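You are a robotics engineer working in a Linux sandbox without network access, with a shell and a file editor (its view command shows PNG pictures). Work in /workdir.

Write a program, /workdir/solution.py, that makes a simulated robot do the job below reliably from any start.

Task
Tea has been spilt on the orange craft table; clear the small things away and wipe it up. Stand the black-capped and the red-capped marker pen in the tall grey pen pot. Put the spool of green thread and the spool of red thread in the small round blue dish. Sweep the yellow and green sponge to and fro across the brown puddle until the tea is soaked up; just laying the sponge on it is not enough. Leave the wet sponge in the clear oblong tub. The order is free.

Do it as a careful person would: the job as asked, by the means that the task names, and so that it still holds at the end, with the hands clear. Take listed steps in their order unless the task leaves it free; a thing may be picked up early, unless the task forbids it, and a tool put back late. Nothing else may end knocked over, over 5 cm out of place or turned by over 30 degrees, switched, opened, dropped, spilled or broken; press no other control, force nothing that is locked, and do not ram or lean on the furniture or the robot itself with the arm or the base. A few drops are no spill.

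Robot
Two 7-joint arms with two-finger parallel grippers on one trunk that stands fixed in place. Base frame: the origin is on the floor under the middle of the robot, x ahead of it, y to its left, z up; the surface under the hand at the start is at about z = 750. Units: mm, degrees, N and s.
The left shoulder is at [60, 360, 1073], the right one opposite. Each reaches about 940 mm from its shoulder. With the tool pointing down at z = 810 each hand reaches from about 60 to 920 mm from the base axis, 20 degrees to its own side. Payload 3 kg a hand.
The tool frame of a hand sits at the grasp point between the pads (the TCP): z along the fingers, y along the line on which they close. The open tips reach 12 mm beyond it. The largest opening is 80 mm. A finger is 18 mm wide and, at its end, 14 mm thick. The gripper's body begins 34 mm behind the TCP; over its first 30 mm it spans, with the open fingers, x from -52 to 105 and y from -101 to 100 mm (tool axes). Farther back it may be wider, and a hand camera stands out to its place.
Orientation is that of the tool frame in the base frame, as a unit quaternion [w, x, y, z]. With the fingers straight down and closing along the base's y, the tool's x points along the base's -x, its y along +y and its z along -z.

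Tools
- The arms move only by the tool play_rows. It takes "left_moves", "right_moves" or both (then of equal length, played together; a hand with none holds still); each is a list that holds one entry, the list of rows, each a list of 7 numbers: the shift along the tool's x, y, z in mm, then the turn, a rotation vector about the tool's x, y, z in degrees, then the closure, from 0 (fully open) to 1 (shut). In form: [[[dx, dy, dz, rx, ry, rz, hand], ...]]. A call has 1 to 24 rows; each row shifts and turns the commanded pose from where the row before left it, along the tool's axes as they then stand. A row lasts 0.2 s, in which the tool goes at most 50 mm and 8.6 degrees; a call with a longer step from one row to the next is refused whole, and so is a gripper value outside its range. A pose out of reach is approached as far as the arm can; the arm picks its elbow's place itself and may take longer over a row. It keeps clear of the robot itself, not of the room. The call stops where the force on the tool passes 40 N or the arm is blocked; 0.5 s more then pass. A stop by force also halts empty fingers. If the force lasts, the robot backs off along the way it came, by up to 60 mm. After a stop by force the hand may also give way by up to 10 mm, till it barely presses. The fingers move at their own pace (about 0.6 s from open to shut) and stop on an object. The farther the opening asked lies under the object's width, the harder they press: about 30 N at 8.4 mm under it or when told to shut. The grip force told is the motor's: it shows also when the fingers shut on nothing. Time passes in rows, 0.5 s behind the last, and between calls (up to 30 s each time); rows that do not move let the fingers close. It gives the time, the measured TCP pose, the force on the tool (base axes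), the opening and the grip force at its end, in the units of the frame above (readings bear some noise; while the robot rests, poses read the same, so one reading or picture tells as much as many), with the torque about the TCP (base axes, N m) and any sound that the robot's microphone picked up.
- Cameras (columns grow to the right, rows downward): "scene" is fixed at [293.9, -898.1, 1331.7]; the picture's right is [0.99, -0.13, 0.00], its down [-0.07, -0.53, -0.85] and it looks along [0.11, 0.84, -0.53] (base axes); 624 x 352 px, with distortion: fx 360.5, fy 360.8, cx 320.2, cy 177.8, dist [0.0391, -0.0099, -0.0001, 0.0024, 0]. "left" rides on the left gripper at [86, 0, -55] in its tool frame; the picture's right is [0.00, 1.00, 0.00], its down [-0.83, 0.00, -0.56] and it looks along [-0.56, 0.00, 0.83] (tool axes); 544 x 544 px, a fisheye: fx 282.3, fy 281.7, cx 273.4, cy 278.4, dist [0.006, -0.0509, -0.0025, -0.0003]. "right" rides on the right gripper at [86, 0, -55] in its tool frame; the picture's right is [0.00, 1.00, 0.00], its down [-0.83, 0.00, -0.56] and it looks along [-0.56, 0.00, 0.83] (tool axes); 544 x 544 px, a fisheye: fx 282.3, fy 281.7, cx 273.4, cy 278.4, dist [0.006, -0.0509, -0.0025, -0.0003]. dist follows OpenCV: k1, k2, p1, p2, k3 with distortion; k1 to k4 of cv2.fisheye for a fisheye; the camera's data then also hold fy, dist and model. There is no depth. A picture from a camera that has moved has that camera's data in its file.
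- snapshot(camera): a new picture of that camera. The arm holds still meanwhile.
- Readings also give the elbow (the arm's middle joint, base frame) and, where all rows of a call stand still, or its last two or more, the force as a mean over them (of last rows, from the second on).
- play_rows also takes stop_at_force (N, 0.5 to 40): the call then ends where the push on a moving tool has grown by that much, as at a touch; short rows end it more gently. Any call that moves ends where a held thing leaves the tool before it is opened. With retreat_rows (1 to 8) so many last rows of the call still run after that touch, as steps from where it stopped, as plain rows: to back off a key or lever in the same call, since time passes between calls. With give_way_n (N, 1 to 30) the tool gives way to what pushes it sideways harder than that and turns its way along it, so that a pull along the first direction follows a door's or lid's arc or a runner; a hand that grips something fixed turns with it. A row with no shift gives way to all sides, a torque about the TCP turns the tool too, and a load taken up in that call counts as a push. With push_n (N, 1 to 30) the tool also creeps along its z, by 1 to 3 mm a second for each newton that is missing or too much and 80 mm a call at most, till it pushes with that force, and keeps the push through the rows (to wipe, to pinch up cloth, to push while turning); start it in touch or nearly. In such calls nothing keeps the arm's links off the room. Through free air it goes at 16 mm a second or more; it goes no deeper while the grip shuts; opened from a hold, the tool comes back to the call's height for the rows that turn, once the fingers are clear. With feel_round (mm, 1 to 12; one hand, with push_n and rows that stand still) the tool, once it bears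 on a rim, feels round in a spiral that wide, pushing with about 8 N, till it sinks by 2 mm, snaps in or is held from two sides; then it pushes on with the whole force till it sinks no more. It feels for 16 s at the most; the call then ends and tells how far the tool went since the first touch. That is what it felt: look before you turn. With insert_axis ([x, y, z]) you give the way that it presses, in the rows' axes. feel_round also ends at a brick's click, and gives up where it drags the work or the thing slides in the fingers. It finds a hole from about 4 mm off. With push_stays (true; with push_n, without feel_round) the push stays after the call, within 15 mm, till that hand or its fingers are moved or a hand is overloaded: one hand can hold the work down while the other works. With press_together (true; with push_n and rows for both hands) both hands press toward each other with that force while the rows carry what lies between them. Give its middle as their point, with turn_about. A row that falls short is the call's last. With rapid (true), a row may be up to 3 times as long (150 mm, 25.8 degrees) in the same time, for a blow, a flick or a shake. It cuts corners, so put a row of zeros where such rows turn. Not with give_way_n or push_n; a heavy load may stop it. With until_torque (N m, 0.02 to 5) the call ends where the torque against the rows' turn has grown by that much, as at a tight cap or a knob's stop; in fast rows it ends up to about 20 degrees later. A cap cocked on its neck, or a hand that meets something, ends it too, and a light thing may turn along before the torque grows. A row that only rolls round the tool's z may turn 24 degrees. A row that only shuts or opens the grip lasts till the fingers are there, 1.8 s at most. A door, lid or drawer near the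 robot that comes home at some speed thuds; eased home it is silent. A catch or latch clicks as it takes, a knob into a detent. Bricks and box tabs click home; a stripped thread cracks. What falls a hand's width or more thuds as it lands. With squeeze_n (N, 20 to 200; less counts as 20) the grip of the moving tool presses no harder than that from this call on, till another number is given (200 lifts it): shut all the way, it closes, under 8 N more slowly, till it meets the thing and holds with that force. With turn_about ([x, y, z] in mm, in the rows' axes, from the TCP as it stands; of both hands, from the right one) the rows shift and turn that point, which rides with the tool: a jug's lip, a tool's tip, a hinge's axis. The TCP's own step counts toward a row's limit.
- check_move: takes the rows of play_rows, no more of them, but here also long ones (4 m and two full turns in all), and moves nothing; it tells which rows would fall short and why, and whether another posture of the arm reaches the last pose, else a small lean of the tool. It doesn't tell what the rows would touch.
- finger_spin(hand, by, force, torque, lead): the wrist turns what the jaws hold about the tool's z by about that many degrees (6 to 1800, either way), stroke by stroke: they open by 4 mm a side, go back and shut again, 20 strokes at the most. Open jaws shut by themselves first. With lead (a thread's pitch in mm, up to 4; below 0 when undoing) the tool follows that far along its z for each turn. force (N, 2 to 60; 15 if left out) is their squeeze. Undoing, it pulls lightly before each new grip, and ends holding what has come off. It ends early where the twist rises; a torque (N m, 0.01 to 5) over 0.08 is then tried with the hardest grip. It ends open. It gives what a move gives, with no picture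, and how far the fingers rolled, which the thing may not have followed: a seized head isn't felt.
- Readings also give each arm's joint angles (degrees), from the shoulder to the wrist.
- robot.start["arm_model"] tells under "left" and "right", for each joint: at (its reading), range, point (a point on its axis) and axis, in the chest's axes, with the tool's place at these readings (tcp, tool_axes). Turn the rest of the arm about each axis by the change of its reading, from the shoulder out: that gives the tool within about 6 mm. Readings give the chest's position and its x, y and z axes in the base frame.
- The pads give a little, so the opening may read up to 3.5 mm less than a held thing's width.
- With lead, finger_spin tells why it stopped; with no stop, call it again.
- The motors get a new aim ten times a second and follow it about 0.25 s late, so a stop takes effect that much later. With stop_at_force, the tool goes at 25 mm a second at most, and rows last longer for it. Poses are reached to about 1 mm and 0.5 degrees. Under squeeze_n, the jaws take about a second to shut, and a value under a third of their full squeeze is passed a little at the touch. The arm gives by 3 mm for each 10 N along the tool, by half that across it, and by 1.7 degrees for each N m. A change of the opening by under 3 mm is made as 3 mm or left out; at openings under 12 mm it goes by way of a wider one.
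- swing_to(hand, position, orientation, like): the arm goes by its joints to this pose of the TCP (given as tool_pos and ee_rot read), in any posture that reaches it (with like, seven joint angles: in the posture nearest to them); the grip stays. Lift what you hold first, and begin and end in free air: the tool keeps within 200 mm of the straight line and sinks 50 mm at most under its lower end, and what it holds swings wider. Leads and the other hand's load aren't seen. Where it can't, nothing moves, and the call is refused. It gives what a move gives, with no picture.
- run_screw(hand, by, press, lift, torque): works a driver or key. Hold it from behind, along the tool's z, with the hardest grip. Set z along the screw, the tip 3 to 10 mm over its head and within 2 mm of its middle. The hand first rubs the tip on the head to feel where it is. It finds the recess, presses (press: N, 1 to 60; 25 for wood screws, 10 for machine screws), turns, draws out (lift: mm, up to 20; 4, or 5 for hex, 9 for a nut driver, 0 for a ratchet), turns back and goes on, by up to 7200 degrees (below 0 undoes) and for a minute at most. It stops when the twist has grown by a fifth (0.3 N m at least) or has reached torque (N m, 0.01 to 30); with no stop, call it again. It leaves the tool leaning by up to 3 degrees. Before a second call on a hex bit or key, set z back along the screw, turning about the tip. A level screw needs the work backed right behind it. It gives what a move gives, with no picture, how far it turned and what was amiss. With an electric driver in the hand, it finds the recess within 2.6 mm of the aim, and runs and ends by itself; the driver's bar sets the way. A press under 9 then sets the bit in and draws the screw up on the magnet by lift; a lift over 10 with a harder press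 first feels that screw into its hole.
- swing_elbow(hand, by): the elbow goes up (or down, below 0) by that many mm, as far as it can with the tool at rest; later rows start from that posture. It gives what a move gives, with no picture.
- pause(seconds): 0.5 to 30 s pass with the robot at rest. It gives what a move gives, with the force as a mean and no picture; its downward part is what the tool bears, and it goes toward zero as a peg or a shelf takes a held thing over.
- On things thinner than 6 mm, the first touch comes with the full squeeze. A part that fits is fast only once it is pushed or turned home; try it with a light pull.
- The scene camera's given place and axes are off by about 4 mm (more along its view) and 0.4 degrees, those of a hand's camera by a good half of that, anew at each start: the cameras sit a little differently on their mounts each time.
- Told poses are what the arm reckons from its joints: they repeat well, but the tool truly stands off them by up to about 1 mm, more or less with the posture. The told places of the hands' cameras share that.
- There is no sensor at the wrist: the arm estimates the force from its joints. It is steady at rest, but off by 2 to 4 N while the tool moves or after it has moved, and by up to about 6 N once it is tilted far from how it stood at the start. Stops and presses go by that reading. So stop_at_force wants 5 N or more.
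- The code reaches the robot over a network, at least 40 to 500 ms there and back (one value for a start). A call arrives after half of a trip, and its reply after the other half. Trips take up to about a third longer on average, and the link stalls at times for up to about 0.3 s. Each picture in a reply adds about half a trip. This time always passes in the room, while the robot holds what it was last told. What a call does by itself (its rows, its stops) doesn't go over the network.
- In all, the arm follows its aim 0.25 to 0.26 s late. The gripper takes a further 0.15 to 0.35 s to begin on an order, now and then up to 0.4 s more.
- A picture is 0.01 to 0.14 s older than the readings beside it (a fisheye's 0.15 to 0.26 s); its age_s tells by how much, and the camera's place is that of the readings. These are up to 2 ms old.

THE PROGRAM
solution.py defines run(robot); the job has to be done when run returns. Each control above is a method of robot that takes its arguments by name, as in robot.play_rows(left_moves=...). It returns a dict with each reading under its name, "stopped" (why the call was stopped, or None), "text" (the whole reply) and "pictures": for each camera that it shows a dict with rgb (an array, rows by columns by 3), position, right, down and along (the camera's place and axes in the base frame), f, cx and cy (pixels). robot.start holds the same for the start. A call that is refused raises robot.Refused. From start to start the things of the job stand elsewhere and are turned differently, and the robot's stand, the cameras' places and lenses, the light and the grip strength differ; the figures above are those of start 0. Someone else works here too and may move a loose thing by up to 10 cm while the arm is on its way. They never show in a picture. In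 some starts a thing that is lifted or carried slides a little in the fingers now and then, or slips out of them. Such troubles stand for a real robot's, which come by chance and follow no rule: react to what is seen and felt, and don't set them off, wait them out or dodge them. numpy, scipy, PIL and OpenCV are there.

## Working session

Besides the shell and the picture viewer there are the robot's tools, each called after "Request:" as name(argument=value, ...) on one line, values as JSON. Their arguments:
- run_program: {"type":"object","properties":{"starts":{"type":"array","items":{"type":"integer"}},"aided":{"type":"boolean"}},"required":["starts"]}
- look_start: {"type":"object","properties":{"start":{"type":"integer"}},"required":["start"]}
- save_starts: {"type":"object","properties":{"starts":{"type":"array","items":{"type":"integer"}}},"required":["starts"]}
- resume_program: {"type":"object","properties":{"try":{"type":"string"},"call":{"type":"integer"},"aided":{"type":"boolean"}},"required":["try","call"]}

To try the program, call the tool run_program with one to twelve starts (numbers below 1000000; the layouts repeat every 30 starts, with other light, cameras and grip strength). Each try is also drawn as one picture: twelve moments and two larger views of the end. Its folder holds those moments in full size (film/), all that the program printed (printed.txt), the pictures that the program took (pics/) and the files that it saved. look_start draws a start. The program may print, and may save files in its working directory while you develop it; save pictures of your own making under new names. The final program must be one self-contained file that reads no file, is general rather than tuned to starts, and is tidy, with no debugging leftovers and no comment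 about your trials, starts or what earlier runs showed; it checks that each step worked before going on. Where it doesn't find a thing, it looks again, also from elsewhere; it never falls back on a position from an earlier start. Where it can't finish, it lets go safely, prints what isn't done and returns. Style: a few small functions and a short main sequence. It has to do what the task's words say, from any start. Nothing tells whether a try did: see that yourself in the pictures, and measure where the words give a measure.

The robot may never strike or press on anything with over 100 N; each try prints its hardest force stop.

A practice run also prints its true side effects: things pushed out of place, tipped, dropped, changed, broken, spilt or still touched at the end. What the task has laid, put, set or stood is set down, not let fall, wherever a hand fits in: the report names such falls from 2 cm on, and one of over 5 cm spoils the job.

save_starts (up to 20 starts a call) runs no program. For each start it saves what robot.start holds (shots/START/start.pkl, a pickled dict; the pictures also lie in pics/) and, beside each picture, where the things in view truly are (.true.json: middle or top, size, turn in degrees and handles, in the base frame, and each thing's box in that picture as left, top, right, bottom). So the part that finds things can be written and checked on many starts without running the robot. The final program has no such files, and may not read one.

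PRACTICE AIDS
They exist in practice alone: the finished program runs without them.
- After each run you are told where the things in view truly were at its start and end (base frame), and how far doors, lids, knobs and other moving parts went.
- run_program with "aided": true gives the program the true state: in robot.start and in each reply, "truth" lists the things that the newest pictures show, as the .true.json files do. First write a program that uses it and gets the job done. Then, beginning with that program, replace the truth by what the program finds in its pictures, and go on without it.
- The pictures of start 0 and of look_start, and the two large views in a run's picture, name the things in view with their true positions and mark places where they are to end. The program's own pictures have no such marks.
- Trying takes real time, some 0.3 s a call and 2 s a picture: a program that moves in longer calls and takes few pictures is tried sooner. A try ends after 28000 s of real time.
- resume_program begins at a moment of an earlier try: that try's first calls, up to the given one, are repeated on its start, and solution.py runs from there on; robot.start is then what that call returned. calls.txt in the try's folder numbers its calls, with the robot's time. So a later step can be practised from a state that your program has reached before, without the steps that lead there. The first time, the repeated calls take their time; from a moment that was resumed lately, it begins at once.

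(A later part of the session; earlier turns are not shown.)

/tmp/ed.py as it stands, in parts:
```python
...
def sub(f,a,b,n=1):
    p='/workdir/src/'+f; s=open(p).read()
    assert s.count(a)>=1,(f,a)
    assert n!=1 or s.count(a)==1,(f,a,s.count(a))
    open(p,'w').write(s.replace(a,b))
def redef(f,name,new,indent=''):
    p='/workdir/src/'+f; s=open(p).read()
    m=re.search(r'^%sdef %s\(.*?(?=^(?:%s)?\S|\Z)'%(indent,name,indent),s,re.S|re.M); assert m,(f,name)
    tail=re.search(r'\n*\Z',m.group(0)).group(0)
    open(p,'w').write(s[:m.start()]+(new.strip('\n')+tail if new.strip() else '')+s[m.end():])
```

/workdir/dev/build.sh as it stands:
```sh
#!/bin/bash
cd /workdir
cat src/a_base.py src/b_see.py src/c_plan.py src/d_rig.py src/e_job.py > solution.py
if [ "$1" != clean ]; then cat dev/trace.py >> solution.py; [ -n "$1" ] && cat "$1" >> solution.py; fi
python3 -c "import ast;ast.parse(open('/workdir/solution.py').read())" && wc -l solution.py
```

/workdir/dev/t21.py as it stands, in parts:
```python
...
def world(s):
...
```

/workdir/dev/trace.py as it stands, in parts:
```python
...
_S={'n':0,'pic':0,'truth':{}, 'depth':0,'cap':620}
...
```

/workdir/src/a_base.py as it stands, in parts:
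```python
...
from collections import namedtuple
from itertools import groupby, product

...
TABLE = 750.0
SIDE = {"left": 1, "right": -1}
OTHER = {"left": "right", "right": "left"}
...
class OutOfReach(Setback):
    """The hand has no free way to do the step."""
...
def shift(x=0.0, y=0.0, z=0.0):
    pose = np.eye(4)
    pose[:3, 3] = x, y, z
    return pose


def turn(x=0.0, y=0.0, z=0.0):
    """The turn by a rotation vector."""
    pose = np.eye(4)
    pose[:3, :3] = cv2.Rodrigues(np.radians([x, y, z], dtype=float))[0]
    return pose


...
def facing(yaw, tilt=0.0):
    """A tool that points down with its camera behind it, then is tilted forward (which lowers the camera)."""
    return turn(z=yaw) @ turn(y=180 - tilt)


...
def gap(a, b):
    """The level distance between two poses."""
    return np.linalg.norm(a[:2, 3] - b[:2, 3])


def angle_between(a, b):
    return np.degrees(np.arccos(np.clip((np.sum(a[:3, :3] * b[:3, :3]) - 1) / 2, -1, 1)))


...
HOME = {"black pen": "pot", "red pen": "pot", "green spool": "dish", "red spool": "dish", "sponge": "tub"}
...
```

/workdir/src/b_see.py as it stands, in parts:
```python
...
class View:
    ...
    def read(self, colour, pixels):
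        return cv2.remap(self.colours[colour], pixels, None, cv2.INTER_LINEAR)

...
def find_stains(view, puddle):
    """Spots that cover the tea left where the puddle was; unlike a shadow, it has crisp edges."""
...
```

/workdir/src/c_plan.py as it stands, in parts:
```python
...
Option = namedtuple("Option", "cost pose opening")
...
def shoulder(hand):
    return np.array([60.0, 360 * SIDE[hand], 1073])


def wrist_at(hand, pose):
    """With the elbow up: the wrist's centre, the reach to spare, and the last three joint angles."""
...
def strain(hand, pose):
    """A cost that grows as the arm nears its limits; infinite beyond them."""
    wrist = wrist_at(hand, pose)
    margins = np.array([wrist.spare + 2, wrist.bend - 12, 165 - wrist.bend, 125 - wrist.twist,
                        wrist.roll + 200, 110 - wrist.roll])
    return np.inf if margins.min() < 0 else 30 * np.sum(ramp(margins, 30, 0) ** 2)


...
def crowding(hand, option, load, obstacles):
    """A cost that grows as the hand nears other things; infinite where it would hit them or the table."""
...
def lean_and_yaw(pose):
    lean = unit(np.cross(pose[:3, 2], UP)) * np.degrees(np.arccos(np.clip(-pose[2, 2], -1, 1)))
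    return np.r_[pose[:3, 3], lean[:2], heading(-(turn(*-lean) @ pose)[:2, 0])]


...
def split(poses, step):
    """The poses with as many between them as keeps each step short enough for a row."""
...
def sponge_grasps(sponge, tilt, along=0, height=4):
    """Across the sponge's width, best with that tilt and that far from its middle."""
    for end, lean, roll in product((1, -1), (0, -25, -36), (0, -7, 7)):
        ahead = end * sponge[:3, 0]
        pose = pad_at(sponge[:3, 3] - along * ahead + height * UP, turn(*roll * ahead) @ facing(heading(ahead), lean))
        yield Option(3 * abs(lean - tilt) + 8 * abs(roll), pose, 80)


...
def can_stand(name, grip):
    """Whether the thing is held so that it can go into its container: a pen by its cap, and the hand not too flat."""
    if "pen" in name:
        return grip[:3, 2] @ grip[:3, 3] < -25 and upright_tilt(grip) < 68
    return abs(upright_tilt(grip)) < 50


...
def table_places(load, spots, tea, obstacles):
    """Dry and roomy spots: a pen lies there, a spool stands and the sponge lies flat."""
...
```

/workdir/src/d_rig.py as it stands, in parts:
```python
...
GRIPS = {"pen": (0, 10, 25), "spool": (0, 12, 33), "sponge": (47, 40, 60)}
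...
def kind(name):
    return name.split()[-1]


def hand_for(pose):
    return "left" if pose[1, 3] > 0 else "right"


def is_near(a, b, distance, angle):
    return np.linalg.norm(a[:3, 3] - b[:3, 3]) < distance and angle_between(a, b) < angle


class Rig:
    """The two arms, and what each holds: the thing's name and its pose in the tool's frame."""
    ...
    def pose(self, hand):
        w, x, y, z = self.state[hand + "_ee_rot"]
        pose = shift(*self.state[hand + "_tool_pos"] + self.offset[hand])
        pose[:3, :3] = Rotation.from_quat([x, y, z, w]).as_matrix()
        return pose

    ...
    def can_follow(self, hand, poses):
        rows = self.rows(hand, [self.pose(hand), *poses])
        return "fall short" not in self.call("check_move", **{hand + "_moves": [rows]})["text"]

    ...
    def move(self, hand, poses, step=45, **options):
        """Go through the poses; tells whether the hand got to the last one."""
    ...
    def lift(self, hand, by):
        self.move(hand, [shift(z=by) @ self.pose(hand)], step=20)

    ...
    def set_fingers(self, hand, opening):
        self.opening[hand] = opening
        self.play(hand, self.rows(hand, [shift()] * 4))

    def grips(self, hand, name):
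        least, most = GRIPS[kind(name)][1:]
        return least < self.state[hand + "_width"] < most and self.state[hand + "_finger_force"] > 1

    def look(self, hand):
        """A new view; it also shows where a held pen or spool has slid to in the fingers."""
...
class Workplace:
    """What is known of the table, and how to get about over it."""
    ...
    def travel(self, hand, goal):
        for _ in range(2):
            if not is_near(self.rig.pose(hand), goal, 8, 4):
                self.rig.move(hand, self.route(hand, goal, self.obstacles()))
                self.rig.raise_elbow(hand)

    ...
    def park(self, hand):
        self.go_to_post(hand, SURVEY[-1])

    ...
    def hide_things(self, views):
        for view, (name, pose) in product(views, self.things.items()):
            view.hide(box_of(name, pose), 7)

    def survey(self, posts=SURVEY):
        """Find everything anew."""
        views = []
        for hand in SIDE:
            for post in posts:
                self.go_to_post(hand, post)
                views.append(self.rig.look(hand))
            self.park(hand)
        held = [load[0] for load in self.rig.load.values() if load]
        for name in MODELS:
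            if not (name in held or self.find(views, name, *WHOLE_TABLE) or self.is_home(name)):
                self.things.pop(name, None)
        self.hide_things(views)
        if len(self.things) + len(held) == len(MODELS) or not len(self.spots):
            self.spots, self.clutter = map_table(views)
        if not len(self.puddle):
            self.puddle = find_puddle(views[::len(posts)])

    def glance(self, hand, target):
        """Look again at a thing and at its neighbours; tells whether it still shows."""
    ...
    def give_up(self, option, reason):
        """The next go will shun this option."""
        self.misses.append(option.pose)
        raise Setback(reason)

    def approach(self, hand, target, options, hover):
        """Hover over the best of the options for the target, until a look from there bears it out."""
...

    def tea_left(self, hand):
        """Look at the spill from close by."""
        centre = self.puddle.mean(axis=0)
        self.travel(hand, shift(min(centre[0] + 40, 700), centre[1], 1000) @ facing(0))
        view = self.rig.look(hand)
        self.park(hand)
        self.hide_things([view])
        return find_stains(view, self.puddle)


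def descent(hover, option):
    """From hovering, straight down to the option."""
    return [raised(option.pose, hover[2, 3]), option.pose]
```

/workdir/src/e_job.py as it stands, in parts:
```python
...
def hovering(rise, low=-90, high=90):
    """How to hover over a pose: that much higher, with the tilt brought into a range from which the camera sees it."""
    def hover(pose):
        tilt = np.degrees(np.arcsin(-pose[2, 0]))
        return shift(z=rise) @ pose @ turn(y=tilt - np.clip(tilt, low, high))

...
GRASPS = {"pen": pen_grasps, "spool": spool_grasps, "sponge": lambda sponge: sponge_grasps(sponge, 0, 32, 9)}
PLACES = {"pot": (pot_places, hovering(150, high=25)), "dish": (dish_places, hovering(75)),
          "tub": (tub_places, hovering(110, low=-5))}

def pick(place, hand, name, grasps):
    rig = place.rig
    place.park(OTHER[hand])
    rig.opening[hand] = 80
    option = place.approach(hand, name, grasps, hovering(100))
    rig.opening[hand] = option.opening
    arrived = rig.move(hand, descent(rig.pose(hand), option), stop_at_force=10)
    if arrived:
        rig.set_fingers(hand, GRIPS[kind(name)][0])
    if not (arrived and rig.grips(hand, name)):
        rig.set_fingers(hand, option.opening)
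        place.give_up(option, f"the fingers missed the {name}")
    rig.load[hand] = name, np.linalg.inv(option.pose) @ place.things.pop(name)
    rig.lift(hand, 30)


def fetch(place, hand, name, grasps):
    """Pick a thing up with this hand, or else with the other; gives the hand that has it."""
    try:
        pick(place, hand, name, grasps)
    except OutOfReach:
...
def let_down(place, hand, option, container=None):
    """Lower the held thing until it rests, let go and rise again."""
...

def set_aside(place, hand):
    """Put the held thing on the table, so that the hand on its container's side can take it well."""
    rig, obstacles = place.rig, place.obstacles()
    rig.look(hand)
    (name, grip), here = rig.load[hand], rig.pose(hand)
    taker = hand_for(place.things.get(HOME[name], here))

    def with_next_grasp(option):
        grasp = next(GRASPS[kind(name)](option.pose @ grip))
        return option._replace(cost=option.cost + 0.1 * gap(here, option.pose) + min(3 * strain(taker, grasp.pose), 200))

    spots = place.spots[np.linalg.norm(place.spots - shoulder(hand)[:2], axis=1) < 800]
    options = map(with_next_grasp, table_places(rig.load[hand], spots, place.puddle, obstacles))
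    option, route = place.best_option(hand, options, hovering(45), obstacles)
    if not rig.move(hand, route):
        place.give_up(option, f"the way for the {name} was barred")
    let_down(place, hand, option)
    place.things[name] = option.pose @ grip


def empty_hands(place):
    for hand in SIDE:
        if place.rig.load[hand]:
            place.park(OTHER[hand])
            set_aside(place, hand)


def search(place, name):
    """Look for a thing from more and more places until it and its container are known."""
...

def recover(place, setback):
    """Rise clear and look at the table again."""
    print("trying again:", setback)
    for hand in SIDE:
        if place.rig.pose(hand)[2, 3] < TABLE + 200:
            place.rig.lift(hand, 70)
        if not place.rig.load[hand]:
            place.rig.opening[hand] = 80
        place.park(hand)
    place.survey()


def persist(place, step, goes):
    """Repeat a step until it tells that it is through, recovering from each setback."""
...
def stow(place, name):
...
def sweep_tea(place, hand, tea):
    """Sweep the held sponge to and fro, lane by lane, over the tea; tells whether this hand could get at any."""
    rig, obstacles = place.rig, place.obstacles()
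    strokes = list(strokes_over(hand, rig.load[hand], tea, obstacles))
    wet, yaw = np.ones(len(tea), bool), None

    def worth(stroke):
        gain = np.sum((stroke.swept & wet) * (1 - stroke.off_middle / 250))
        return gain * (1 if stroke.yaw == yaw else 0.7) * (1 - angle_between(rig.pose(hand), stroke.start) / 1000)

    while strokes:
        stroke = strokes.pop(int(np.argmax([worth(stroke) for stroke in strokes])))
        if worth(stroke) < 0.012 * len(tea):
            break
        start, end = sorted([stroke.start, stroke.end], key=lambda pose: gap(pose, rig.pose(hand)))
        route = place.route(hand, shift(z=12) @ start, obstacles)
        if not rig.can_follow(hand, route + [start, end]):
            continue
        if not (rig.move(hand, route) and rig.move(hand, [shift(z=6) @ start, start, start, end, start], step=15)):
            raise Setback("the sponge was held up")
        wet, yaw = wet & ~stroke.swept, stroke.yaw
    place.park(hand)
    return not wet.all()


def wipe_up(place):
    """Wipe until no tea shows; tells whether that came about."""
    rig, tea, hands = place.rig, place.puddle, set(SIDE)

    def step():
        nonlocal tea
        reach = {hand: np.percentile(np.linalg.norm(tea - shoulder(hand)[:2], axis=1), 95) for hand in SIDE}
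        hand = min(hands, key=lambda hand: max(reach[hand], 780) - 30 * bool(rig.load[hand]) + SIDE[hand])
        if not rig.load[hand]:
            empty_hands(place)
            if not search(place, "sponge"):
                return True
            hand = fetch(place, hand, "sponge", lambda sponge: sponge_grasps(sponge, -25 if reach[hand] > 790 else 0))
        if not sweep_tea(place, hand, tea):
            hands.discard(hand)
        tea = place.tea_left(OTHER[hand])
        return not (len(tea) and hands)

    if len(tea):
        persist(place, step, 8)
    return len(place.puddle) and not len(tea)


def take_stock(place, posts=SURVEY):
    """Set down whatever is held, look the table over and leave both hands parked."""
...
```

```bash
cd /workdir; export OMP_NUM_THREADS=1 OPENBLAS_NUM_THREADS=1; cat > /tmp/e3.py <<'E'
exec(open('/tmp/ed.py').read())
J='e_job.py'; C='c_plan.py'; D='d_rig.py'
redef(C,'ranked','''
def ranked(hand, options, load, obstacles, sequel):
    """The options that can be had, the best first; sequel tells what an option costs the step after it."""
    waiting = sorted((option._replace(cost=option.cost + strain(hand, option.pose)) for option in options),
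                     key=lambda option: option.cost)
    ready = []
    for option in waiting + [Option(np.inf, None, None)]:
        ready.sort(key=lambda other: other.cost)
        while ready and ready[0].cost < option.cost:
            yield ready.pop(0)
        if option.cost == np.inf:
            return
        ready.append(option._replace(cost=option.cost + crowding(hand, option, load, obstacles) + sequel(option)))
''')
redef(D,'best_option','''
    def best_option(self, hand, options, hover, obstacles, sequel=lambda option: 0):
        """The best option that the arm can get to, and the way to the hovering pose over it."""
        now, load = self.rig.pose(hand), self.rig.load[hand]

        def with_effort(option):
            turning = angle_between(now, hover(option.pose))
            missed = sum(is_near(miss, option.pose, 10, 20) for miss in self.misses)
            return option._replace(cost=option.cost + 0.08 * turning + 8 * (turning > 6) + 30 * missed)

        for option in islice(ranked(hand, map(with_effort, options), load, obstacles, sequel), 25):
            route = self.route(hand, hover(option.pose), self.obstacles())
            if self.rig.can_follow(hand, route + descent(route[-1], option)):
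                return option, route
        raise OutOfReach(f"the {hand} hand has no way there")
''','    ')
sub('a_base.py','groupby, product','groupby, islice, product')
redef(D,'tea_left','''
    def tea_left(self, hand):
        """Look at the spill from close by."""
        x, y = self.puddle.mean(axis=0)
        self.travel(hand, shift(min(x + 40, 700), y, 1000) @ facing(0))
        view = self.rig.look(hand)
        self.hide_things([view])
        return find_stains(view, self.puddle)
''','    ')
redef(J,'pick','''
def pick(place, hand, name, grasps):
    """Come down round a thing, see that it is still there, grip it and lift it."""
    rig = place.rig
    place.park(OTHER[hand])
    rig.opening[hand] = 80
    option = place.approach(hand, name, grasps, hovering(100))
    aim, rig.opening[hand] = place.things[name], option.opening
    if not rig.move(hand, descent(rig.pose(hand), option), stop_at_force=10):
        place.give_up(option, f"the fingers met something at the {name}")
    if not place.glance(hand, name) or gap(aim, place.things[name]) > 9:
        place.give_up(option, f"the {name} is not between the fingers")
    rig.set_fingers(hand, GRIPS[kind(name)][0])
    if not rig.grips(hand, name):
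        rig.set_fingers(hand, option.opening)
        place.give_up(option, f"the fingers missed the {name}")
    del place.things[name]
    rig.load[hand] = name, np.linalg.inv(option.pose) @ aim
    rig.lift(hand, 30)
''')
redef(J,'set_aside','''
def set_aside(place, hand, takers):
    """Put the held thing on the table, so that these hands can take it well."""
    rig, obstacles = place.rig, place.obstacles()
    rig.look(hand)
    (name, grip), here = rig.load[hand], rig.pose(hand)

    def next_grasp(option):
        grasp = next(GRASPS[kind(name)](option.pose @ grip))
        return sum(min(3 * (strain(taker, grasp.pose) + crowding(taker, grasp, None, obstacles)), 200) for taker in takers)

    spots = place.spots[np.linalg.norm(place.spots - shoulder(hand)[:2], axis=1) < 800]
    options = [option._replace(cost=option.cost + 0.1 * gap(here, option.pose))
               for option in table_places(rig.load[hand], spots, place.puddle, obstacles)]
    option, route = place.best_option(hand, options, hovering(45), obstacles, next_grasp)
    if not rig.move(hand, route):
        place.give_up(option, f"the way for the {name} was barred")
    let_down(place, hand, option)
    place.things[name] = option.pose @ grip
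''')
redef(J,'empty_hands','''
def empty_hands(place):
    for hand, load in place.rig.load.items():
        if load:
            set_aside(place, hand, [hand_for(place.things[HOME[load[0]]])])
''')
redef(J,'recover','''
def recover(place, setback):
    """Rise clear, set down what is held and look at the table again."""
    print("trying again:", setback)
    for hand in SIDE:
        if place.rig.pose(hand)[2, 3] < TABLE + 150:
            place.rig.lift(hand, 70)
    empty_hands(place)
    place.survey()
''')
sub(D,'''        """Find everything anew."""
        views = []
''','''        """With empty hands, find everything anew."""
        views, self.rig.opening = [], dict.fromkeys(SIDE, 80)
        for hand in sorted(SIDE, key=lambda hand: self.rig.pose(hand)[2, 3]):
            if self.rig.pose(hand)[1, 3] * SIDE[hand] < 200:
                self.park(hand)
''')
sub(D,'''        for hand in sorted(SIDE, key=lambda hand: self.rig.pose(hand)[2, 3]):
            if self.rig.pose(hand)[1, 3] * SIDE[hand] < 200:
                self.park(hand)
''','''        self.park("right")
''')
sub(D,'''        held = [load[0] for load in self.rig.load.values() if load]
''','')
sub(D,'name in held or ','')
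sub(D,'len(self.things) + len(held)','len(self.things)')
sub(J,'''        wet, yaw = wet & ~stroke.swept, stroke.yaw
    place.park(hand)
''','''        wet, yaw = wet & ~stroke.swept, stroke.yaw
    rig.lift(hand, 30)
''')
redef(J,'wipe_up','''
def wipe_up(place):
    """Wipe until no tea shows; tells whether that came about."""
    tea, hands = place.puddle, set(SIDE)

    def step():
        nonlocal tea
        empty_hands(place)
        if not search(place, "sponge"):
            return True
        reach = {hand: np.percentile(np.linalg.norm(tea - shoulder(hand)[:2], axis=1), 95) for hand in hands}
        hand = min(hands, key=lambda hand: max(reach[hand], 780) + SIDE[hand])
        tilt = -25 if reach[hand] > 790 else 0
        hand = fetch(place, hand, "sponge", lambda sponge: sponge_grasps(sponge, tilt))
        if not sweep_tea(place, hand, tea):
            hands.discard(hand)
        set_aside(place, hand, SIDE)
        tea = place.tea_left(hand)
        return not (len(tea) and hands)

    if len(tea):
        persist(place, step, 8)
    return len(place.puddle) and not len(tea)
''')
E
python3 /tmp/e3.py; dev/build.sh; sed -n '/def survey/,/def glance/p' src/d_rig.py
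cat > dev/p1.py <<'E'
import sys; sys.path.insert(0,'dev')
from t21 import *
def first(hand,options,load,obs,sequel=lambda o:0):
    for o in ranked(hand,list(options),load,obs,sequel): return o
def desc(hand,o):
    if o is None: return 'NONE'
    w=wrist_at(hand,o.pose); s=lean_and_yaw(o.pose)
    return 'c%.0f(%.0f,%.0f sp%.0f b%.0f tw%.0f r%.0f lean%.0f op%d)'%(o.cost,*o.pose[:2,3],w.spare,w.bend,w.twist,w.roll,np.hypot(*s[3:5]),o.opening)
def aside(W,hand,load,here,takers):
    obstacles=W.obstacles(); name,grip=load
    def next_grasp(option):
        grasp = next(GRASPS[kind(name)](option.pose @ grip))
        return sum(min(3 * (strain(taker, grasp.pose) + crowding(taker, grasp, None, obstacles)), 200) for taker in takers)
    spots = W.spots[np.linalg.norm(W.spots - shoulder(hand)[:2], axis=1) < 800]
    options = [option._replace(cost=option.cost + 0.1 * gap(here, option.pose)) for option in table_places(load, spots, W.puddle, obstacles)]
    return first(hand,options,load,obstacles,next_grasp)
for s in range(int(sys.argv[1]),int(sys.argv[2])):
    d=world(s); W=Workplace(None); W.things=dict(d['things']); W.clutter=d['clutter']; W.spots=d['spots']; W.puddle=d['tea']
    for name in HOME:
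      if name=='sponge':
        t0=time.time(); P=W.things.pop(name); o=next(sponge_grasps(P,0)); load=(name,np.linalg.inv(o.pose)@P)
        p=aside(W,'right',load,shift(*W.puddle.mean(0),800),SIDE); W.things[name]=p.pose@load[1]
        g=[first(h,sponge_grasps(W.things[name],0),None,W.obstacles(but=name)) for h in SIDE]
        print(s,'sponge aside',desc('right',p),'wet %.0f'%KDTree(W.puddle).query(p.pose[:2,3])[0],['%.0f'%x.cost if x else None for x in g],'%.1fs'%(time.time()-t0))
      for go in range(3):
        t0=time.time()
        home=HOME[name]; hand=hand_for(W.things[home])
        o=first(hand,GRASPS[name.split()[-1]](W.things[name]),None,W.obstacles(but=name))
        line='%d %-11s %s %s pick %s'%(s,name,hand,W.things[name][:2,3].round(),desc(hand,o)); again=False
        if o:
            load=(name,np.linalg.inv(o.pose)@W.things.pop(name))
            if can_stand(*load):
                p=first(hand,PLACES[home][0](load,W.things[home]),load,W.obstacles())
                line+=' place %s'%desc(hand,p)
            else:
                p=aside(W,hand,load,o.pose,[hand]); again=True
                line+=' ASIDE %s'%desc(hand,p)
            if p: W.things[name]=p.pose@load[1]
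        if (go and (again or o.cost>20)) or not o or not p or (o.cost>60 and not again) or p.cost>90 or time.time()-t0>5: print(line,'%.1fs'%(time.time()-t0),flush=True)
        if not again: break
E
python3 dev/p1.py 40 70
```

```text
1293 solution.py
    def survey(self, posts=SURVEY):
        """With empty hands, find everything anew."""
        views, self.rig.opening = [], dict.fromkeys(SIDE, 80)
        self.park("right")
        for hand in SIDE:
            for post in posts:
                self.go_to_post(hand, post)
                views.append(self.rig.look(hand))
            self.park(hand)
        for name in MODELS:
            if not (self.find(views, name, *WHOLE_TABLE) or self.is_home(name)):
                self.things.pop(name, None)
        self.hide_things(views)
        if len(self.things) == len(MODELS) or not len(self.spots):
            self.spots, self.clutter = map_table(views)
        if not len(self.puddle):
            self.puddle = find_puddle(views[::len(posts)])

    def glance(self, hand, target):
40 sponge aside c31(690,-150 sp135 b37 tw0 r78 lean0 op80) wet 96 ['85', '1'] 0.4s
41 sponge aside c41(610,-150 sp210 b28 tw0 r-159 lean0 op80) wet 79 ['0', '7'] 0.5s
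42 sponge aside c52(650,-190 sp185 b30 tw0 r76 lean0 op80) wet 74 ['81', '4'] 0.6s
43 sponge aside c39(570,-70 sp212 b27 tw0 r-150 lean0 op80) wet 83 ['1', '7'] 0.4s
44 sponge aside c29(650,-110 sp158 b34 tw0 r-157 lean0 op80) wet 81 ['0', '2'] 0.3s
45 sponge aside c52(650,-190 sp185 b30 tw0 r76 lean0 op80) wet 73 ['81', '4'] 1.3s
46 sponge aside c52(650,-190 sp185 b30 tw0 r76 lean0 op80) wet 74 ['81', '4'] 0.8s
47 sponge aside c71(650,-150 sp173 b32 tw0 r80 lean0 op80) wet 98 ['5', '7'] 1.3s
48 sponge aside c50(690,-150 sp135 b37 tw0 r78 lean0 op80) wet 86 ['85', '1'] 0.8s
49 sponge aside c40(650,-190 sp185 b30 tw0 r76 lean0 op80) wet 94 ['81', '4'] 0.8s
50 sponge aside c44(650,-190 sp185 b30 tw0 r76 lean0 op80) wet 106 ['81', '4'] 0.9s
51 sponge aside c55(610,-190 sp223 b26 tw0 r77 lean0 op80) wet 80 ['1', '8'] 1.6s
52 sponge aside c30(690,-150 sp135 b37 tw0 r78 lean0 op80) wet 90 ['85', '1'] 0.6s
53 sponge aside c46(610,170 sp37 b53 tw0 r-16 lean0 op80) wet 98 ['8', '0'] 1.2s
54 sponge aside c87(530,250 sp31 b55 tw0 r-8 lean0 op80) wet 80 ['22', '0'] 2.6s
55 sponge aside c25(690,-110 sp122 b38 tw0 r52 lean0 op80) wet 81 ['6', '0'] 0.3s
56 sponge aside c37(610,-110 sp195 b29 tw0 r-156 lean0 op80) wet 91 ['0', '5'] 0.4s
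57 sponge aside c37(690,-110 sp122 b38 tw0 r52 lean0 op80) wet 78 ['6', '0'] 0.3s
58 sponge aside c41(650,-190 sp185 b30 tw0 r76 lean0 op80) wet 91 ['81', '4'] 0.5s
59 sponge aside c58(610,-150 sp210 b28 tw0 r-159 lean0 op80) wet 69 ['0', '7'] 0.6s
60 sponge aside c87(530,250 sp31 b55 tw0 r-8 lean0 op80) wet 84 ['22', '0'] 1.9s
61 sponge aside c41(690,-150 sp135 b37 tw0 r78 lean0 op80) wet 84 ['85', '1'] 0.7s
62 sponge aside c32(690,-150 sp135 b37 tw0 r78 lean0 op80) wet 79 ['85', '1'] 0.7s
63 sponge aside c39(690,-150 sp135 b37 tw0 r78 lean0 op80) wet 90 ['85', '1'] 0.4s
64 sponge aside c50(570,-110 sp230 b25 tw0 r-154 lean0 op80) wet 93 ['0', '9'] 0.9s
65 sponge aside c49(610,-150 sp210 b28 tw0 r-159 lean0 op80) wet 76 ['0', '7'] 0.8s
66 sponge aside c67(530,-70 sp246 b24 tw0 r-148 lean0 op80) wet 105 ['3', '11'] 1.1s
67 sponge aside c73(530,210 sp62 b48 tw0 r-130 lean0 op80) wet 180 ['20', '0'] 3.0s
68 sponge aside c40(610,-150 sp210 b28 tw0 r-159 lean0 op80) wet 84 ['0', '7'] 0.4s
69 sponge aside c63(610,210 sp9 b62 tw0 r-14 lean0 op80) wet 90 ['9', '12'] 1.0s
```

```bash
cd /workdir; cat > dev/x_topple.py <<'E'

def _topple(robot):
    place = Workplace(Rig(robot)); take_stock(place); rig=place.rig
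    for name in ("green spool","red spool"):
        def step():
            if not search(place,name): return True
            pick(place,"right",name,GRASPS["spool"])
            P=rig.pose("right"); t=np.degrees(np.arcsin(-P[2,0]))
            rig.move("right",[shift(z=5)@P@turn(y=t+52)])
            rig.load["right"]=None; rig.set_fingers("right",80); rig.lift("right",70)
            return True
        persist(place,step,3)
        stow(place,name)
_run=_topple
_S['cap']=420
E
dev/build.sh dev/x_topple.py
```

```text
1308 solution.py
```

Request:
run_program(starts=[120,121,122,125], aided=true)

```text
start 120: the program ran to its end; ended at 429 s after 149 calls; force stops 0; side effects: none; picture: runs/014_start120/film.png
truly, at the start (base frame, mm): marker pen middle [565.0, 419.0, 759.0], turned 120.0 degrees; pen pot middle [450.0, 520.0, 799.0], turned -155.0 degrees; marker pen middle [735.0, 345.0, 759.0], turned -113.0 degrees; thread spool middle [648.0, -322.0, 771.0], turned 12.0 degrees; dish for yarn ends middle [541.0, -235.0, 773.0], turned -80.0 degrees; thread spool middle [531.0, -419.0, 771.0], turned -148.0 degrees; sponge middle [478.0, -102.0, 766.0]; plastic tub middle [411.0, -430.0, 780.0], turned 69.0 degrees
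truly, at the end (base frame, mm): marker pen middle [565.0, 419.0, 759.0], turned 120.0 degrees; pen pot middle [450.0, 520.0, 799.0], turned -155.0 degrees; marker pen middle [735.0, 345.0, 759.0], turned -113.0 degrees; thread spool middle [647.0, -321.0, 764.0], turned 93.0 degrees; dish for yarn ends middle [541.0, -235.0, 773.0], turned -80.0 degrees; thread spool middle [531.0, -419.0, 771.0], turned -148.0 degrees; sponge middle [478.0, -102.0, 766.0]; plastic tub middle [411.0, -430.0, 780.0], turned 69.0 degrees; yarn skein middle [695.0, -555.0, 798.0], turned 90.0 degrees; phone middle [886.0, -425.0, 755.0], turned 109.0 degrees; white yarn middle [894.0, -563.0, 753.0]; red yarn middle [695.0, 511.0, 753.0]; yarn skein middle [664.0, 700.0, 790.0], turned 90.0 degrees; lint roller middle [700.0, -775.0, 776.0], turned 174.0 degrees; embroidery frame middle [895.0, -29.0, 787.0], turned 90.0 degrees
truly, parts that move: phone holder's jaw slides from 0 (shut) to 20 (open) mm: -0 at the start, -0 to -0 on the way, -0 at the end
ove{'stop_at_force': 10} n2 -> (665,-321,769) lean(4,14) yaw-176 err0.3 ok F[1 0 0] w53.6/0.1 q5-7 [  -9   51 -176] model b51 r-185 sp142
    glance ['right', 'green spool']
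      #132 look 48 right 
      find green spool: NONE
    !! pick Setback('the green spool is not between the fingers')
  !! put_away Setback('the green spool is not between the fingers')
RECOVER []  (call 132, cpu 113)
trying again: the green spool is not between the fingers
  #133 t376 r move{'step': 20} n1 -> (665,-321,839) lean(4,14) yaw-176 err0.3 ok F[ 1  0 -1] w53.6/0.0 q5-7 [  -7   57 -177] model b57 r-185 sp148
  survey []
    #135 t384 r move n12 -> (480,-481,1100) lean(0,10) yaw0 err1.0 ok F[1 0 0] w79.7/0.1 q5-7 [ -2  76 -15] model b76 r-14 sp262
    #136 t388 l move n9 -> (560,171,1099) lean(0,10) yaw0 err1.3 ok F[-1  2  2] w80.0/0.0 q5-7 [ 2 78 19] model b78 r19 sp178
    #137 look 49 left 
    #138 t392 l move n6 -> (700,331,1080) lean(0,10) yaw0 err0.7 ok F[0 0 2] w80.0/0.1 q5-7 [-8 84  8] model b83 r2 sp87
    #139 look 50 left 
    #140 t395 l move n7 -> (480,480,1099) lean(0,10) yaw-0 err0.8 ok F[0 0 2] w80.0/0.1 q5-7 [  0  75 -16] model b76 r-14 sp264
    #141 look 51 left 
    #142 t400 r move n9 -> (561,-170,1100) lean(-0,10) yaw0 err0.8 ok F[ 0  0 -1] w79.7/0.1 q5-7 [ 2 77 19] model b77 r19 sp178
    #143 look 52 right 
    #144 t403 r move n6 -> (700,-331,1079) lean(0,10) yaw-0 err1.0 ok F[ 0  1 -1] w79.7/0.1 q5-7 [-4 83  6] model b83 r3 sp87
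    #145 look 53 right 
    #146 t406 r move n7 -> (479,-480,1100) lean(-0,10) yaw0 err0.7 ok F[2 0 0] w79.7/0.0 q5-7 [ -2  76 -15] model b76 r-14 sp264
    #147 look 54 right 
    find pot: (448.8,520.3,799.0) z[0.00,0.00,1.00] L0.81 err [-1.2  0.3  0. ]
    find dish: (539.9,-234.0,773.0) z[0.00,0.00,1.00] L0.89 err [-1.1  1.   0. ]
    find tub: (409.9,-429.0,780.5) z[0.00,0.00,1.00] L0.84 err [-1.1  1.   0.5]
    find black pen: (562.3,417.1,759.0) z[-0.48,0.88,0.00] L0.86 err [-2.7 -1.9  0. ]
    find red pen: (733.4,342.6,759.0) z[-0.39,-0.92,0.00] L0.89 err [-1.6 -2.4 -0. ]
    find green spool: (645.4,-320.4,764.0) z[-1.00,-0.05,0.00] L0.62 err [-1.6  0.6  0. ]
    find red spool: (529.5,-417.9,771.5) z[0.00,0.00,1.00] L0.82 err [-1.5  1.1  0.5]
    find sponge: (476.3,-101.8,766.0) z[0.00,0.00,1.00] L0.85 err [-1.7  0.2  0. ]
PUT_AWAY ['green spool']  (call 147, cpu 131)
  PICK ['right', 'green spool']  (call 147, cpu 131)
    option c233 (665,-320,769) lean(4,14) yaw-177 op54
CAPPED
calls 149 pictures 54 cpu 131

start 121: the program ran to its end; ended at 348 s after 134 calls; force stops 0; side effects: none; picture: runs/014_start121/film.png
truly, at the start (base frame, mm): marker pen middle [637.0, 184.0, 759.0], turned -152.0 degrees; pen pot middle [523.0, 417.0, 799.0], turned -31.0 degrees; marker pen middle [685.0, 356.0, 759.0], turned -17.0 degrees; thread spool middle [733.0, -175.0, 771.0], turned -100.0 degrees; dish for yarn ends middle [737.0, -349.0, 773.0], turned -17.0 degrees; thread spool middle [626.0, -40.0, 771.0], turned 171.0 degrees; sponge middle [622.0, -325.0, 766.0]; plastic tub middle [586.0, -567.0, 780.0], turned -77.0 degrees
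truly, at the end (base frame, mm): marker pen middle [637.0, 184.0, 759.0], turned -152.0 degrees; pen pot middle [523.0, 417.0, 799.0], turned -31.0 degrees; marker pen middle [685.0, 356.0, 759.0], turned -17.0 degrees; thread spool middle [753.0, -348.0, 779.0], turned -93.0 degrees; dish for yarn ends middle [737.0, -349.0, 773.0], turned -17.0 degrees; thread spool middle [720.0, -349.0, 779.0], turned -22.0 degrees; sponge middle [622.0, -325.0, 766.0]; plastic tub middle [586.0, -567.0, 780.0], turned -77.0 degrees; yarn skein middle [845.0, -555.0, 798.0], turned 90.0 degrees; phone middle [1036.0, -426.0, 755.0], turned 109.0 degrees; white yarn middle [1044.0, -563.0, 753.0]; lint roller middle [850.0, -775.0, 776.0], turned 174.0 degrees
35 67] model b68 r36 sp124
    #115 fingers 44 -> w43.7 f0.0
    #116 t314 r move{'step': 25} n2 -> (691,-148,836) lean(66,-0) yaw-90 err0.7 ok F[ 0 -1 -2] w43.7/0.0 q5-7 [14 36 70] model b68 r40 sp135
PUT_AWAY ['red spool']  (call 116, cpu 81)
  PICK ['right', 'red spool']  (call 116, cpu 81)
    option c14 (690,-150,794) lean(-0,-0) yaw-60 op58
    #118 t319 r move n9 -> (690,-150,895) lean(0,-0) yaw-60 err0.7 ok F[1 3 0] w79.8/0.1 q5-7 [-23  50  92] model b47 r78 sp144
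    glance ['right', 'red spool']
      #119 look 39 right 
      find red spool: (689.7,-155.9,771.5) z[0.00,0.00,1.00] L0.77 err [-0.3  0.1  0.5]
    option c1 (690,-156,795) lean(-0,-0) yaw-60 op58
    #121 t326 r move{'stop_at_force': 10} n2 -> (690,-156,795) lean(-0,0) yaw-60 err0.5 ok F[2 2 0] w57.7/0.2 q5-7 [-28  42  95] model b38 r78 sp140
    glance ['right', 'red spool']
      #122 look 40 right 
      find red spool: (689.9,-155.2,771.5) z[0.00,0.00,1.00] L0.66 err [-0.1  0.8  0.5]
    #123 fingers 0 -> w26.6 f35.7
    #124 t331 r move{'step': 20} n1 -> (689,-156,825) lean(-0,0) yaw-60 err0.9 ok F[ 1  1 -1] w26.6/36.2 q5-7 [-28  45  94] model b41 r78 sp144
  option c78 (718,-350,810) lean(0,-0) yaw-0 op40
  #126 t335 r move n7 -> (719,-350,885) lean(-0,-0) yaw-0 err1.0 ok F[ 1  2 -1] w26.6/36.4 q5-7 [-33  52  20] model b46 r1 sp148
  glance ['right', 'dish']
    held red spool: [ 0.   0.  23.5] tilt0.0 -> [-1.3  0.  24.8] tilt-0.7 L0.68
    #127 look 41 right dish L0.53
    find dish: (738.4,-348.5,773.0) z[0.00,0.00,1.00] L0.69 err [1.4 0.5 0. ]
  option c66 (720,-349,810) lean(0,1) yaw-0 op40
  LET_DOWN ['right', 'dish']  (call 128, cpu 84)
    #129 t341 r move{'stop_at_force': 10} n2 -> (719,-348,816) lean(-0,1) yaw0 err1.0 ok F[ 2  0 -1] w26.6/36.4 q5-7 [-36  47  22] model b41 r1 sp143
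    #130 t343 r move{'step': 1.5, 'stop_at_force': 6} n1 -> (720,-349,810) lean(-0,1) yaw-0 err0.7 ok F[ 2  1 -2] w26.6/35.2 q5-7 [-36  47  22] model b40 r1 sp142
    held red spool: [-1.3  0.  24.8] tilt-0.7 -> [-1.5  0.  24.5] tilt-1.6 L0.38
    #131 look 42 right dish L0.41
    #132 fingers 40 -> w40.6 f0.1
    #133 t348 r move{'step': 25} n2 -> (718,-350,885) lean(-0,-0) yaw-0 err1.2 ok F[0 1 0] w40.6/0.1 q5-7 [-33  51  21] model b46 r1 sp150
  inspect ['right', 'red spool']
    #134 look 43 right 
    find dish: (738.2,-348.7,773.0) z[0.00,0.00,1.00] L0.70 err [1.2 0.3 0. ]
    find red spool: (719.6,-349.3,779.2) z[0.00,0.00,1.00] L0.64 err [-0.4 -0.3  0.2]
calls 134 pictures 43 cpu 85

start 122: the program ran to its end; ended at 426 s after 153 calls; force stops 0; side effects: none; picture: runs/014_start122/film.png
truly, at the start (base frame, mm): marker pen middle [617.0, 503.0, 759.0], turned -177.0 degrees; pen pot middle [751.0, 464.0, 799.0], turned -76.0 degrees; marker pen middle [735.0, 246.0, 759.0], turned 25.0 degrees; thread spool middle [606.0, -100.0, 771.0], turned -93.0 degrees; dish for yarn ends middle [575.0, -377.0, 773.0], turned 66.0 degrees; thread spool middle [657.0, -286.0, 771.0], turned 143.0 degrees; sponge middle [578.0, -173.0, 766.0]; plastic tub middle [593.0, -557.0, 780.0], turned -71.0 degrees
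truly, at the end (base frame, mm): marker pen middle [617.0, 503.0, 759.0], turned -177.0 degrees; pen pot middle [751.0, 464.0, 799.0], turned -76.0 degrees; marker pen middle [735.0, 246.0, 759.0], turned 25.0 degrees; thread spool middle [598.0, -109.0, 764.0], turned -45.0 degrees; dish for yarn ends middle [575.0, -377.0, 773.0], turned 66.0 degrees; thread spool middle [657.0, -286.0, 771.0], turned 143.0 degrees; sponge middle [578.0, -173.0, 766.0]; plastic tub middle [593.0, -557.0, 780.0], turned -71.0 degrees
 (613,-95,766) lean(-17,17) yaw-134 err0.7 ok F[-1  0  0] w53.6/0.2 q5-7 [ -25   69 -184] model b66 r-193 sp101
    glance ['right', 'green spool']
      #136 look 52 right 
      find green spool: NONE
      find sponge: NONE
    !! pick Setback('the green spool is not between the fingers')
  !! put_away Setback('the green spool is not between the fingers')
RECOVER []  (call 136, cpu 114)
trying again: the green spool is not between the fingers
  #137 t374 r move{'step': 20} n1 -> (612,-96,836) lean(-17,17) yaw-134 err1.3 ok F[1 2 0] w53.6/0.1 q5-7 [ -23   74 -185] model b71 r-194 sp108
  survey []
    #139 t383 r move n14 -> (480,-479,1101) lean(0,10) yaw0 err1.1 ok F[0 0 1] w79.7/0.0 q5-7 [ -3  76 -14] model b76 r-14 sp263
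    #140 t387 l move n9 -> (559,169,1099) lean(0,10) yaw0 err1.2 ok F[0 2 1] w80.0/0.0 q5-7 [ 2 77 20] model b77 r19 sp179
    #141 look 53 left 
    #142 t390 l move n6 -> (700,330,1079) lean(0,10) yaw0 err1.2 ok F[-1  1  1] w80.0/0.0 q5-7 [-12  84  10] model b83 r2 sp88
    #143 look 54 left 
    #144 t393 l move n7 -> (480,480,1100) lean(0,10) yaw0 err0.7 ok F[ 1 -1  1] w80.0/0.1 q5-7 [  2  76 -18] model b76 r-14 sp262
    #145 look 55 left 
    #146 t398 r move n9 -> (561,-170,1098) lean(-0,10) yaw0 err2.6 ok F[-1 -1  2] w79.7/0.1 q5-7 [ 2 77 19] model b77 r19 sp179
    #147 look 56 right 
    #148 t400 r move n6 -> (699,-331,1080) lean(-0,10) yaw-0 err1.4 ok F[-1  0  2] w79.7/0.0 q5-7 [-3 83  5] model b83 r3 sp87
    #149 look 57 right 
    #150 t404 r move n7 -> (480,-480,1100) lean(0,10) yaw-0 err0.5 ok F[ 0 -2  1] w79.7/0.1 q5-7 [ -2  76 -14] model b76 r-14 sp262
    #151 look 58 right 
    find pot: (750.8,464.2,799.0) z[0.00,0.00,1.00] L0.82 err [-0.2  0.2  0. ]
    find dish: (573.8,-375.7,773.0) z[0.00,0.00,1.00] L0.86 err [-1.2  1.3  0. ]
    find tub: (591.9,-555.4,780.5) z[0.00,0.00,1.00] L0.81 err [-1.1  1.6  0.5]
    find black pen: (617.3,501.8,759.0) z[-1.00,-0.04,0.00] L0.89 err [ 0.3 -1.2  0. ]
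    find red pen: (733.9,247.3,759.0) z[0.91,0.42,0.00] L0.82 err [-1.1  1.3  0. ]
    find green spool: (598.7,-106.7,764.0) z[0.69,0.73,0.00] L0.46 err [0.7 2.3 0. ]
    find red spool: (656.2,-285.5,771.5) z[0.00,0.00,1.00] L0.79 err [-0.8  0.5  0.5]
    find sponge: (577.8,-172.9,766.0) z[0.00,0.00,1.00] L0.80 err [-0.2  0.1  0. ]
PUT_AWAY ['green spool']  (call 151, cpu 131)
  PICK ['right', 'green spool']  (call 151, cpu 131)
    option c158 (612,-93,766) lean(-17,16) yaw-133 op54
CAPPED
calls 153 pictures 58 cpu 131

start 125: the program ran to its end; ended at 390 s after 150 calls; force stops 0; side effects: none; picture: runs/014_start125/film.png
truly, at the start (base frame, mm): marker pen middle [850.0, 350.0, 759.0], turned -153.0 degrees; pen pot middle [706.0, 513.0, 799.0], turned -105.0 degrees; marker pen middle [757.0, 184.0, 759.0], turned -159.0 degrees; thread spool middle [910.0, -398.0, 771.0], turned -151.0 degrees; dish for yarn ends middle [693.0, -537.0, 773.0], turned 101.0 degrees; thread spool middle [682.0, -210.0, 771.0], turned -30.0 degrees; sponge middle [755.0, -113.0, 766.0]; plastic tub middle [586.0, -361.0, 780.0], turned 132.0 degrees
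truly, at the end (base frame, mm): marker pen middle [850.0, 350.0, 759.0], turned -153.0 degrees; pen pot middle [706.0, 513.0, 799.0], turned -105.0 degrees; marker pen middle [757.0, 184.0, 759.0], turned -159.0 degrees; thread spool middle [983.0, -429.0, 764.0], turned 49.0 degrees; dish for yarn ends middle [693.0, -537.0, 773.0], turned 101.0 degrees; thread spool middle [693.0, -521.0, 779.0], turned -61.0 degrees; sponge middle [755.0, -113.0, 766.0]; plastic tub middle [586.0, -361.0, 780.0], turned 132.0 degrees; yarn skein middle [895.0, -555.0, 798.0], turned 90.0 degrees; phone middle [1086.0, -426.0, 755.0], turned 109.0 degrees; white yarn middle [1094.0, -563.0, 753.0]
truly, parts that move: dial turns from 0 (shut) to 355 (open) degrees: 0 at the start, 0 to 0 on the way, 0 at the end
-1  0] w79.8/0.0 q5-7 [-10  50 -76] model b49 r-83 sp129
    glance ['right', 'red spool']
      #132 look 50 right 
      find red spool: (730.6,-268.1,770.5) z[0.00,-0.00,-1.00] L0.78 err [-0.4 -0.1 -0.5]
    option c0 (731,-268,794) lean(0,-0) yaw90 op58
    #134 t366 r move{'stop_at_force': 10} n2 -> (730,-268,793) lean(-0,0) yaw90 err1.4 ok F[1 0 1] w57.8/0.0 q5-7 [-13  41 -74] model b40 r-82 sp125
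    glance ['right', 'red spool']
      #135 look 51 right 
      find red spool: (731.1,-268.0,770.5) z[0.00,-0.00,-1.00] L0.73 err [ 0.1 -0.  -0.5]
    #136 fingers 0 -> w26.6 f32.8
    #137 t371 r move{'step': 20} n1 -> (730,-269,823) lean(-0,0) yaw90 err0.4 ok F[1 1 0] w26.6/33.0 q5-7 [-12  44 -75] model b43 r-82 sp128
  option c52 (691,-552,810) lean(0,-0) yaw90 op40
  #139 t374 r move n9 -> (691,-553,884) lean(0,-0) yaw90 err1.0 ok F[0 0 0] w26.6/33.4 q5-7 [  -8   46 -102] model b46 r-107 sp148
  glance ['right', 'dish']
    held red spool: [ 0.   0.  23.5] tilt0.0 -> [-1.9  0.  23.2] tilt-1.5 L0.62
    #140 look 52 right dish L0.51
    find dish: (692.9,-536.1,773.0) z[0.00,0.00,1.00] L0.70 err [-0.1  0.9  0. ]
  option c47 (693,-520,810) lean(-2,0) yaw90 op40
  #142 t378 r move n3 -> (694,-520,885) lean(-1,0) yaw90 err0.7 ok F[2 0 0] w26.6/32.9 q5-7 [-10  46 -98] model b45 r-103 sp154
  glance ['right', 'dish']
    held red spool: [-1.9  0.  23.2] tilt-1.5 -> [-2.7 -0.  23.7] tilt-2.0 L0.61
    #143 look 53 right dish L0.81
    find dish: (692.8,-536.3,773.0) z[0.00,0.00,1.00] L0.82 err [-0.2  0.7  0. ]
  option c43 (693,-521,810) lean(-2,0) yaw90 op40
  LET_DOWN ['right', 'dish']  (call 144, cpu 101)
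    #145 t383 r move{'stop_at_force': 10} n2 -> (692,-521,817) lean(-2,-0) yaw90 err1.2 ok F[1 0 0] w26.6/33.2 q5-7 [-12  39 -96] model b38 r-101 sp154
    #146 t386 r move{'step': 1.5, 'stop_at_force': 6} n1 -> (693,-521,810) lean(-2,-0) yaw90 err0.6 ok F[1 0 0] w26.6/33.1 q5-7 [-12  38 -96] model b38 r-101 sp153
    held red spool: [-2.7 -0.  23.7] tilt-2.0 -> [-1.8 -0.  23.2] tilt-1.5 L0.65
    #147 look 54 right dish L0.57
    #148 fingers 40 -> w40.5 f0.1
    #149 t390 r move{'step': 25} n2 -> (693,-520,884) lean(-1,-0) yaw90 err0.3 ok F[ 1  0 -1] w40.5/0.1 q5-7 [-10  46 -98] model b45 r-102 sp155
  inspect ['right', 'red spool']
    #150 look 55 right 
    find dish: (692.8,-536.1,773.0) z[0.00,0.00,1.00] L0.84 err [-0.2  0.9  0. ]
    find red spool: (693.3,-521.9,779.2) z[0.00,0.00,1.00] L0.61 err [ 0.3 -0.9  0.2]
calls 150 pictures 55 cpu 103
```

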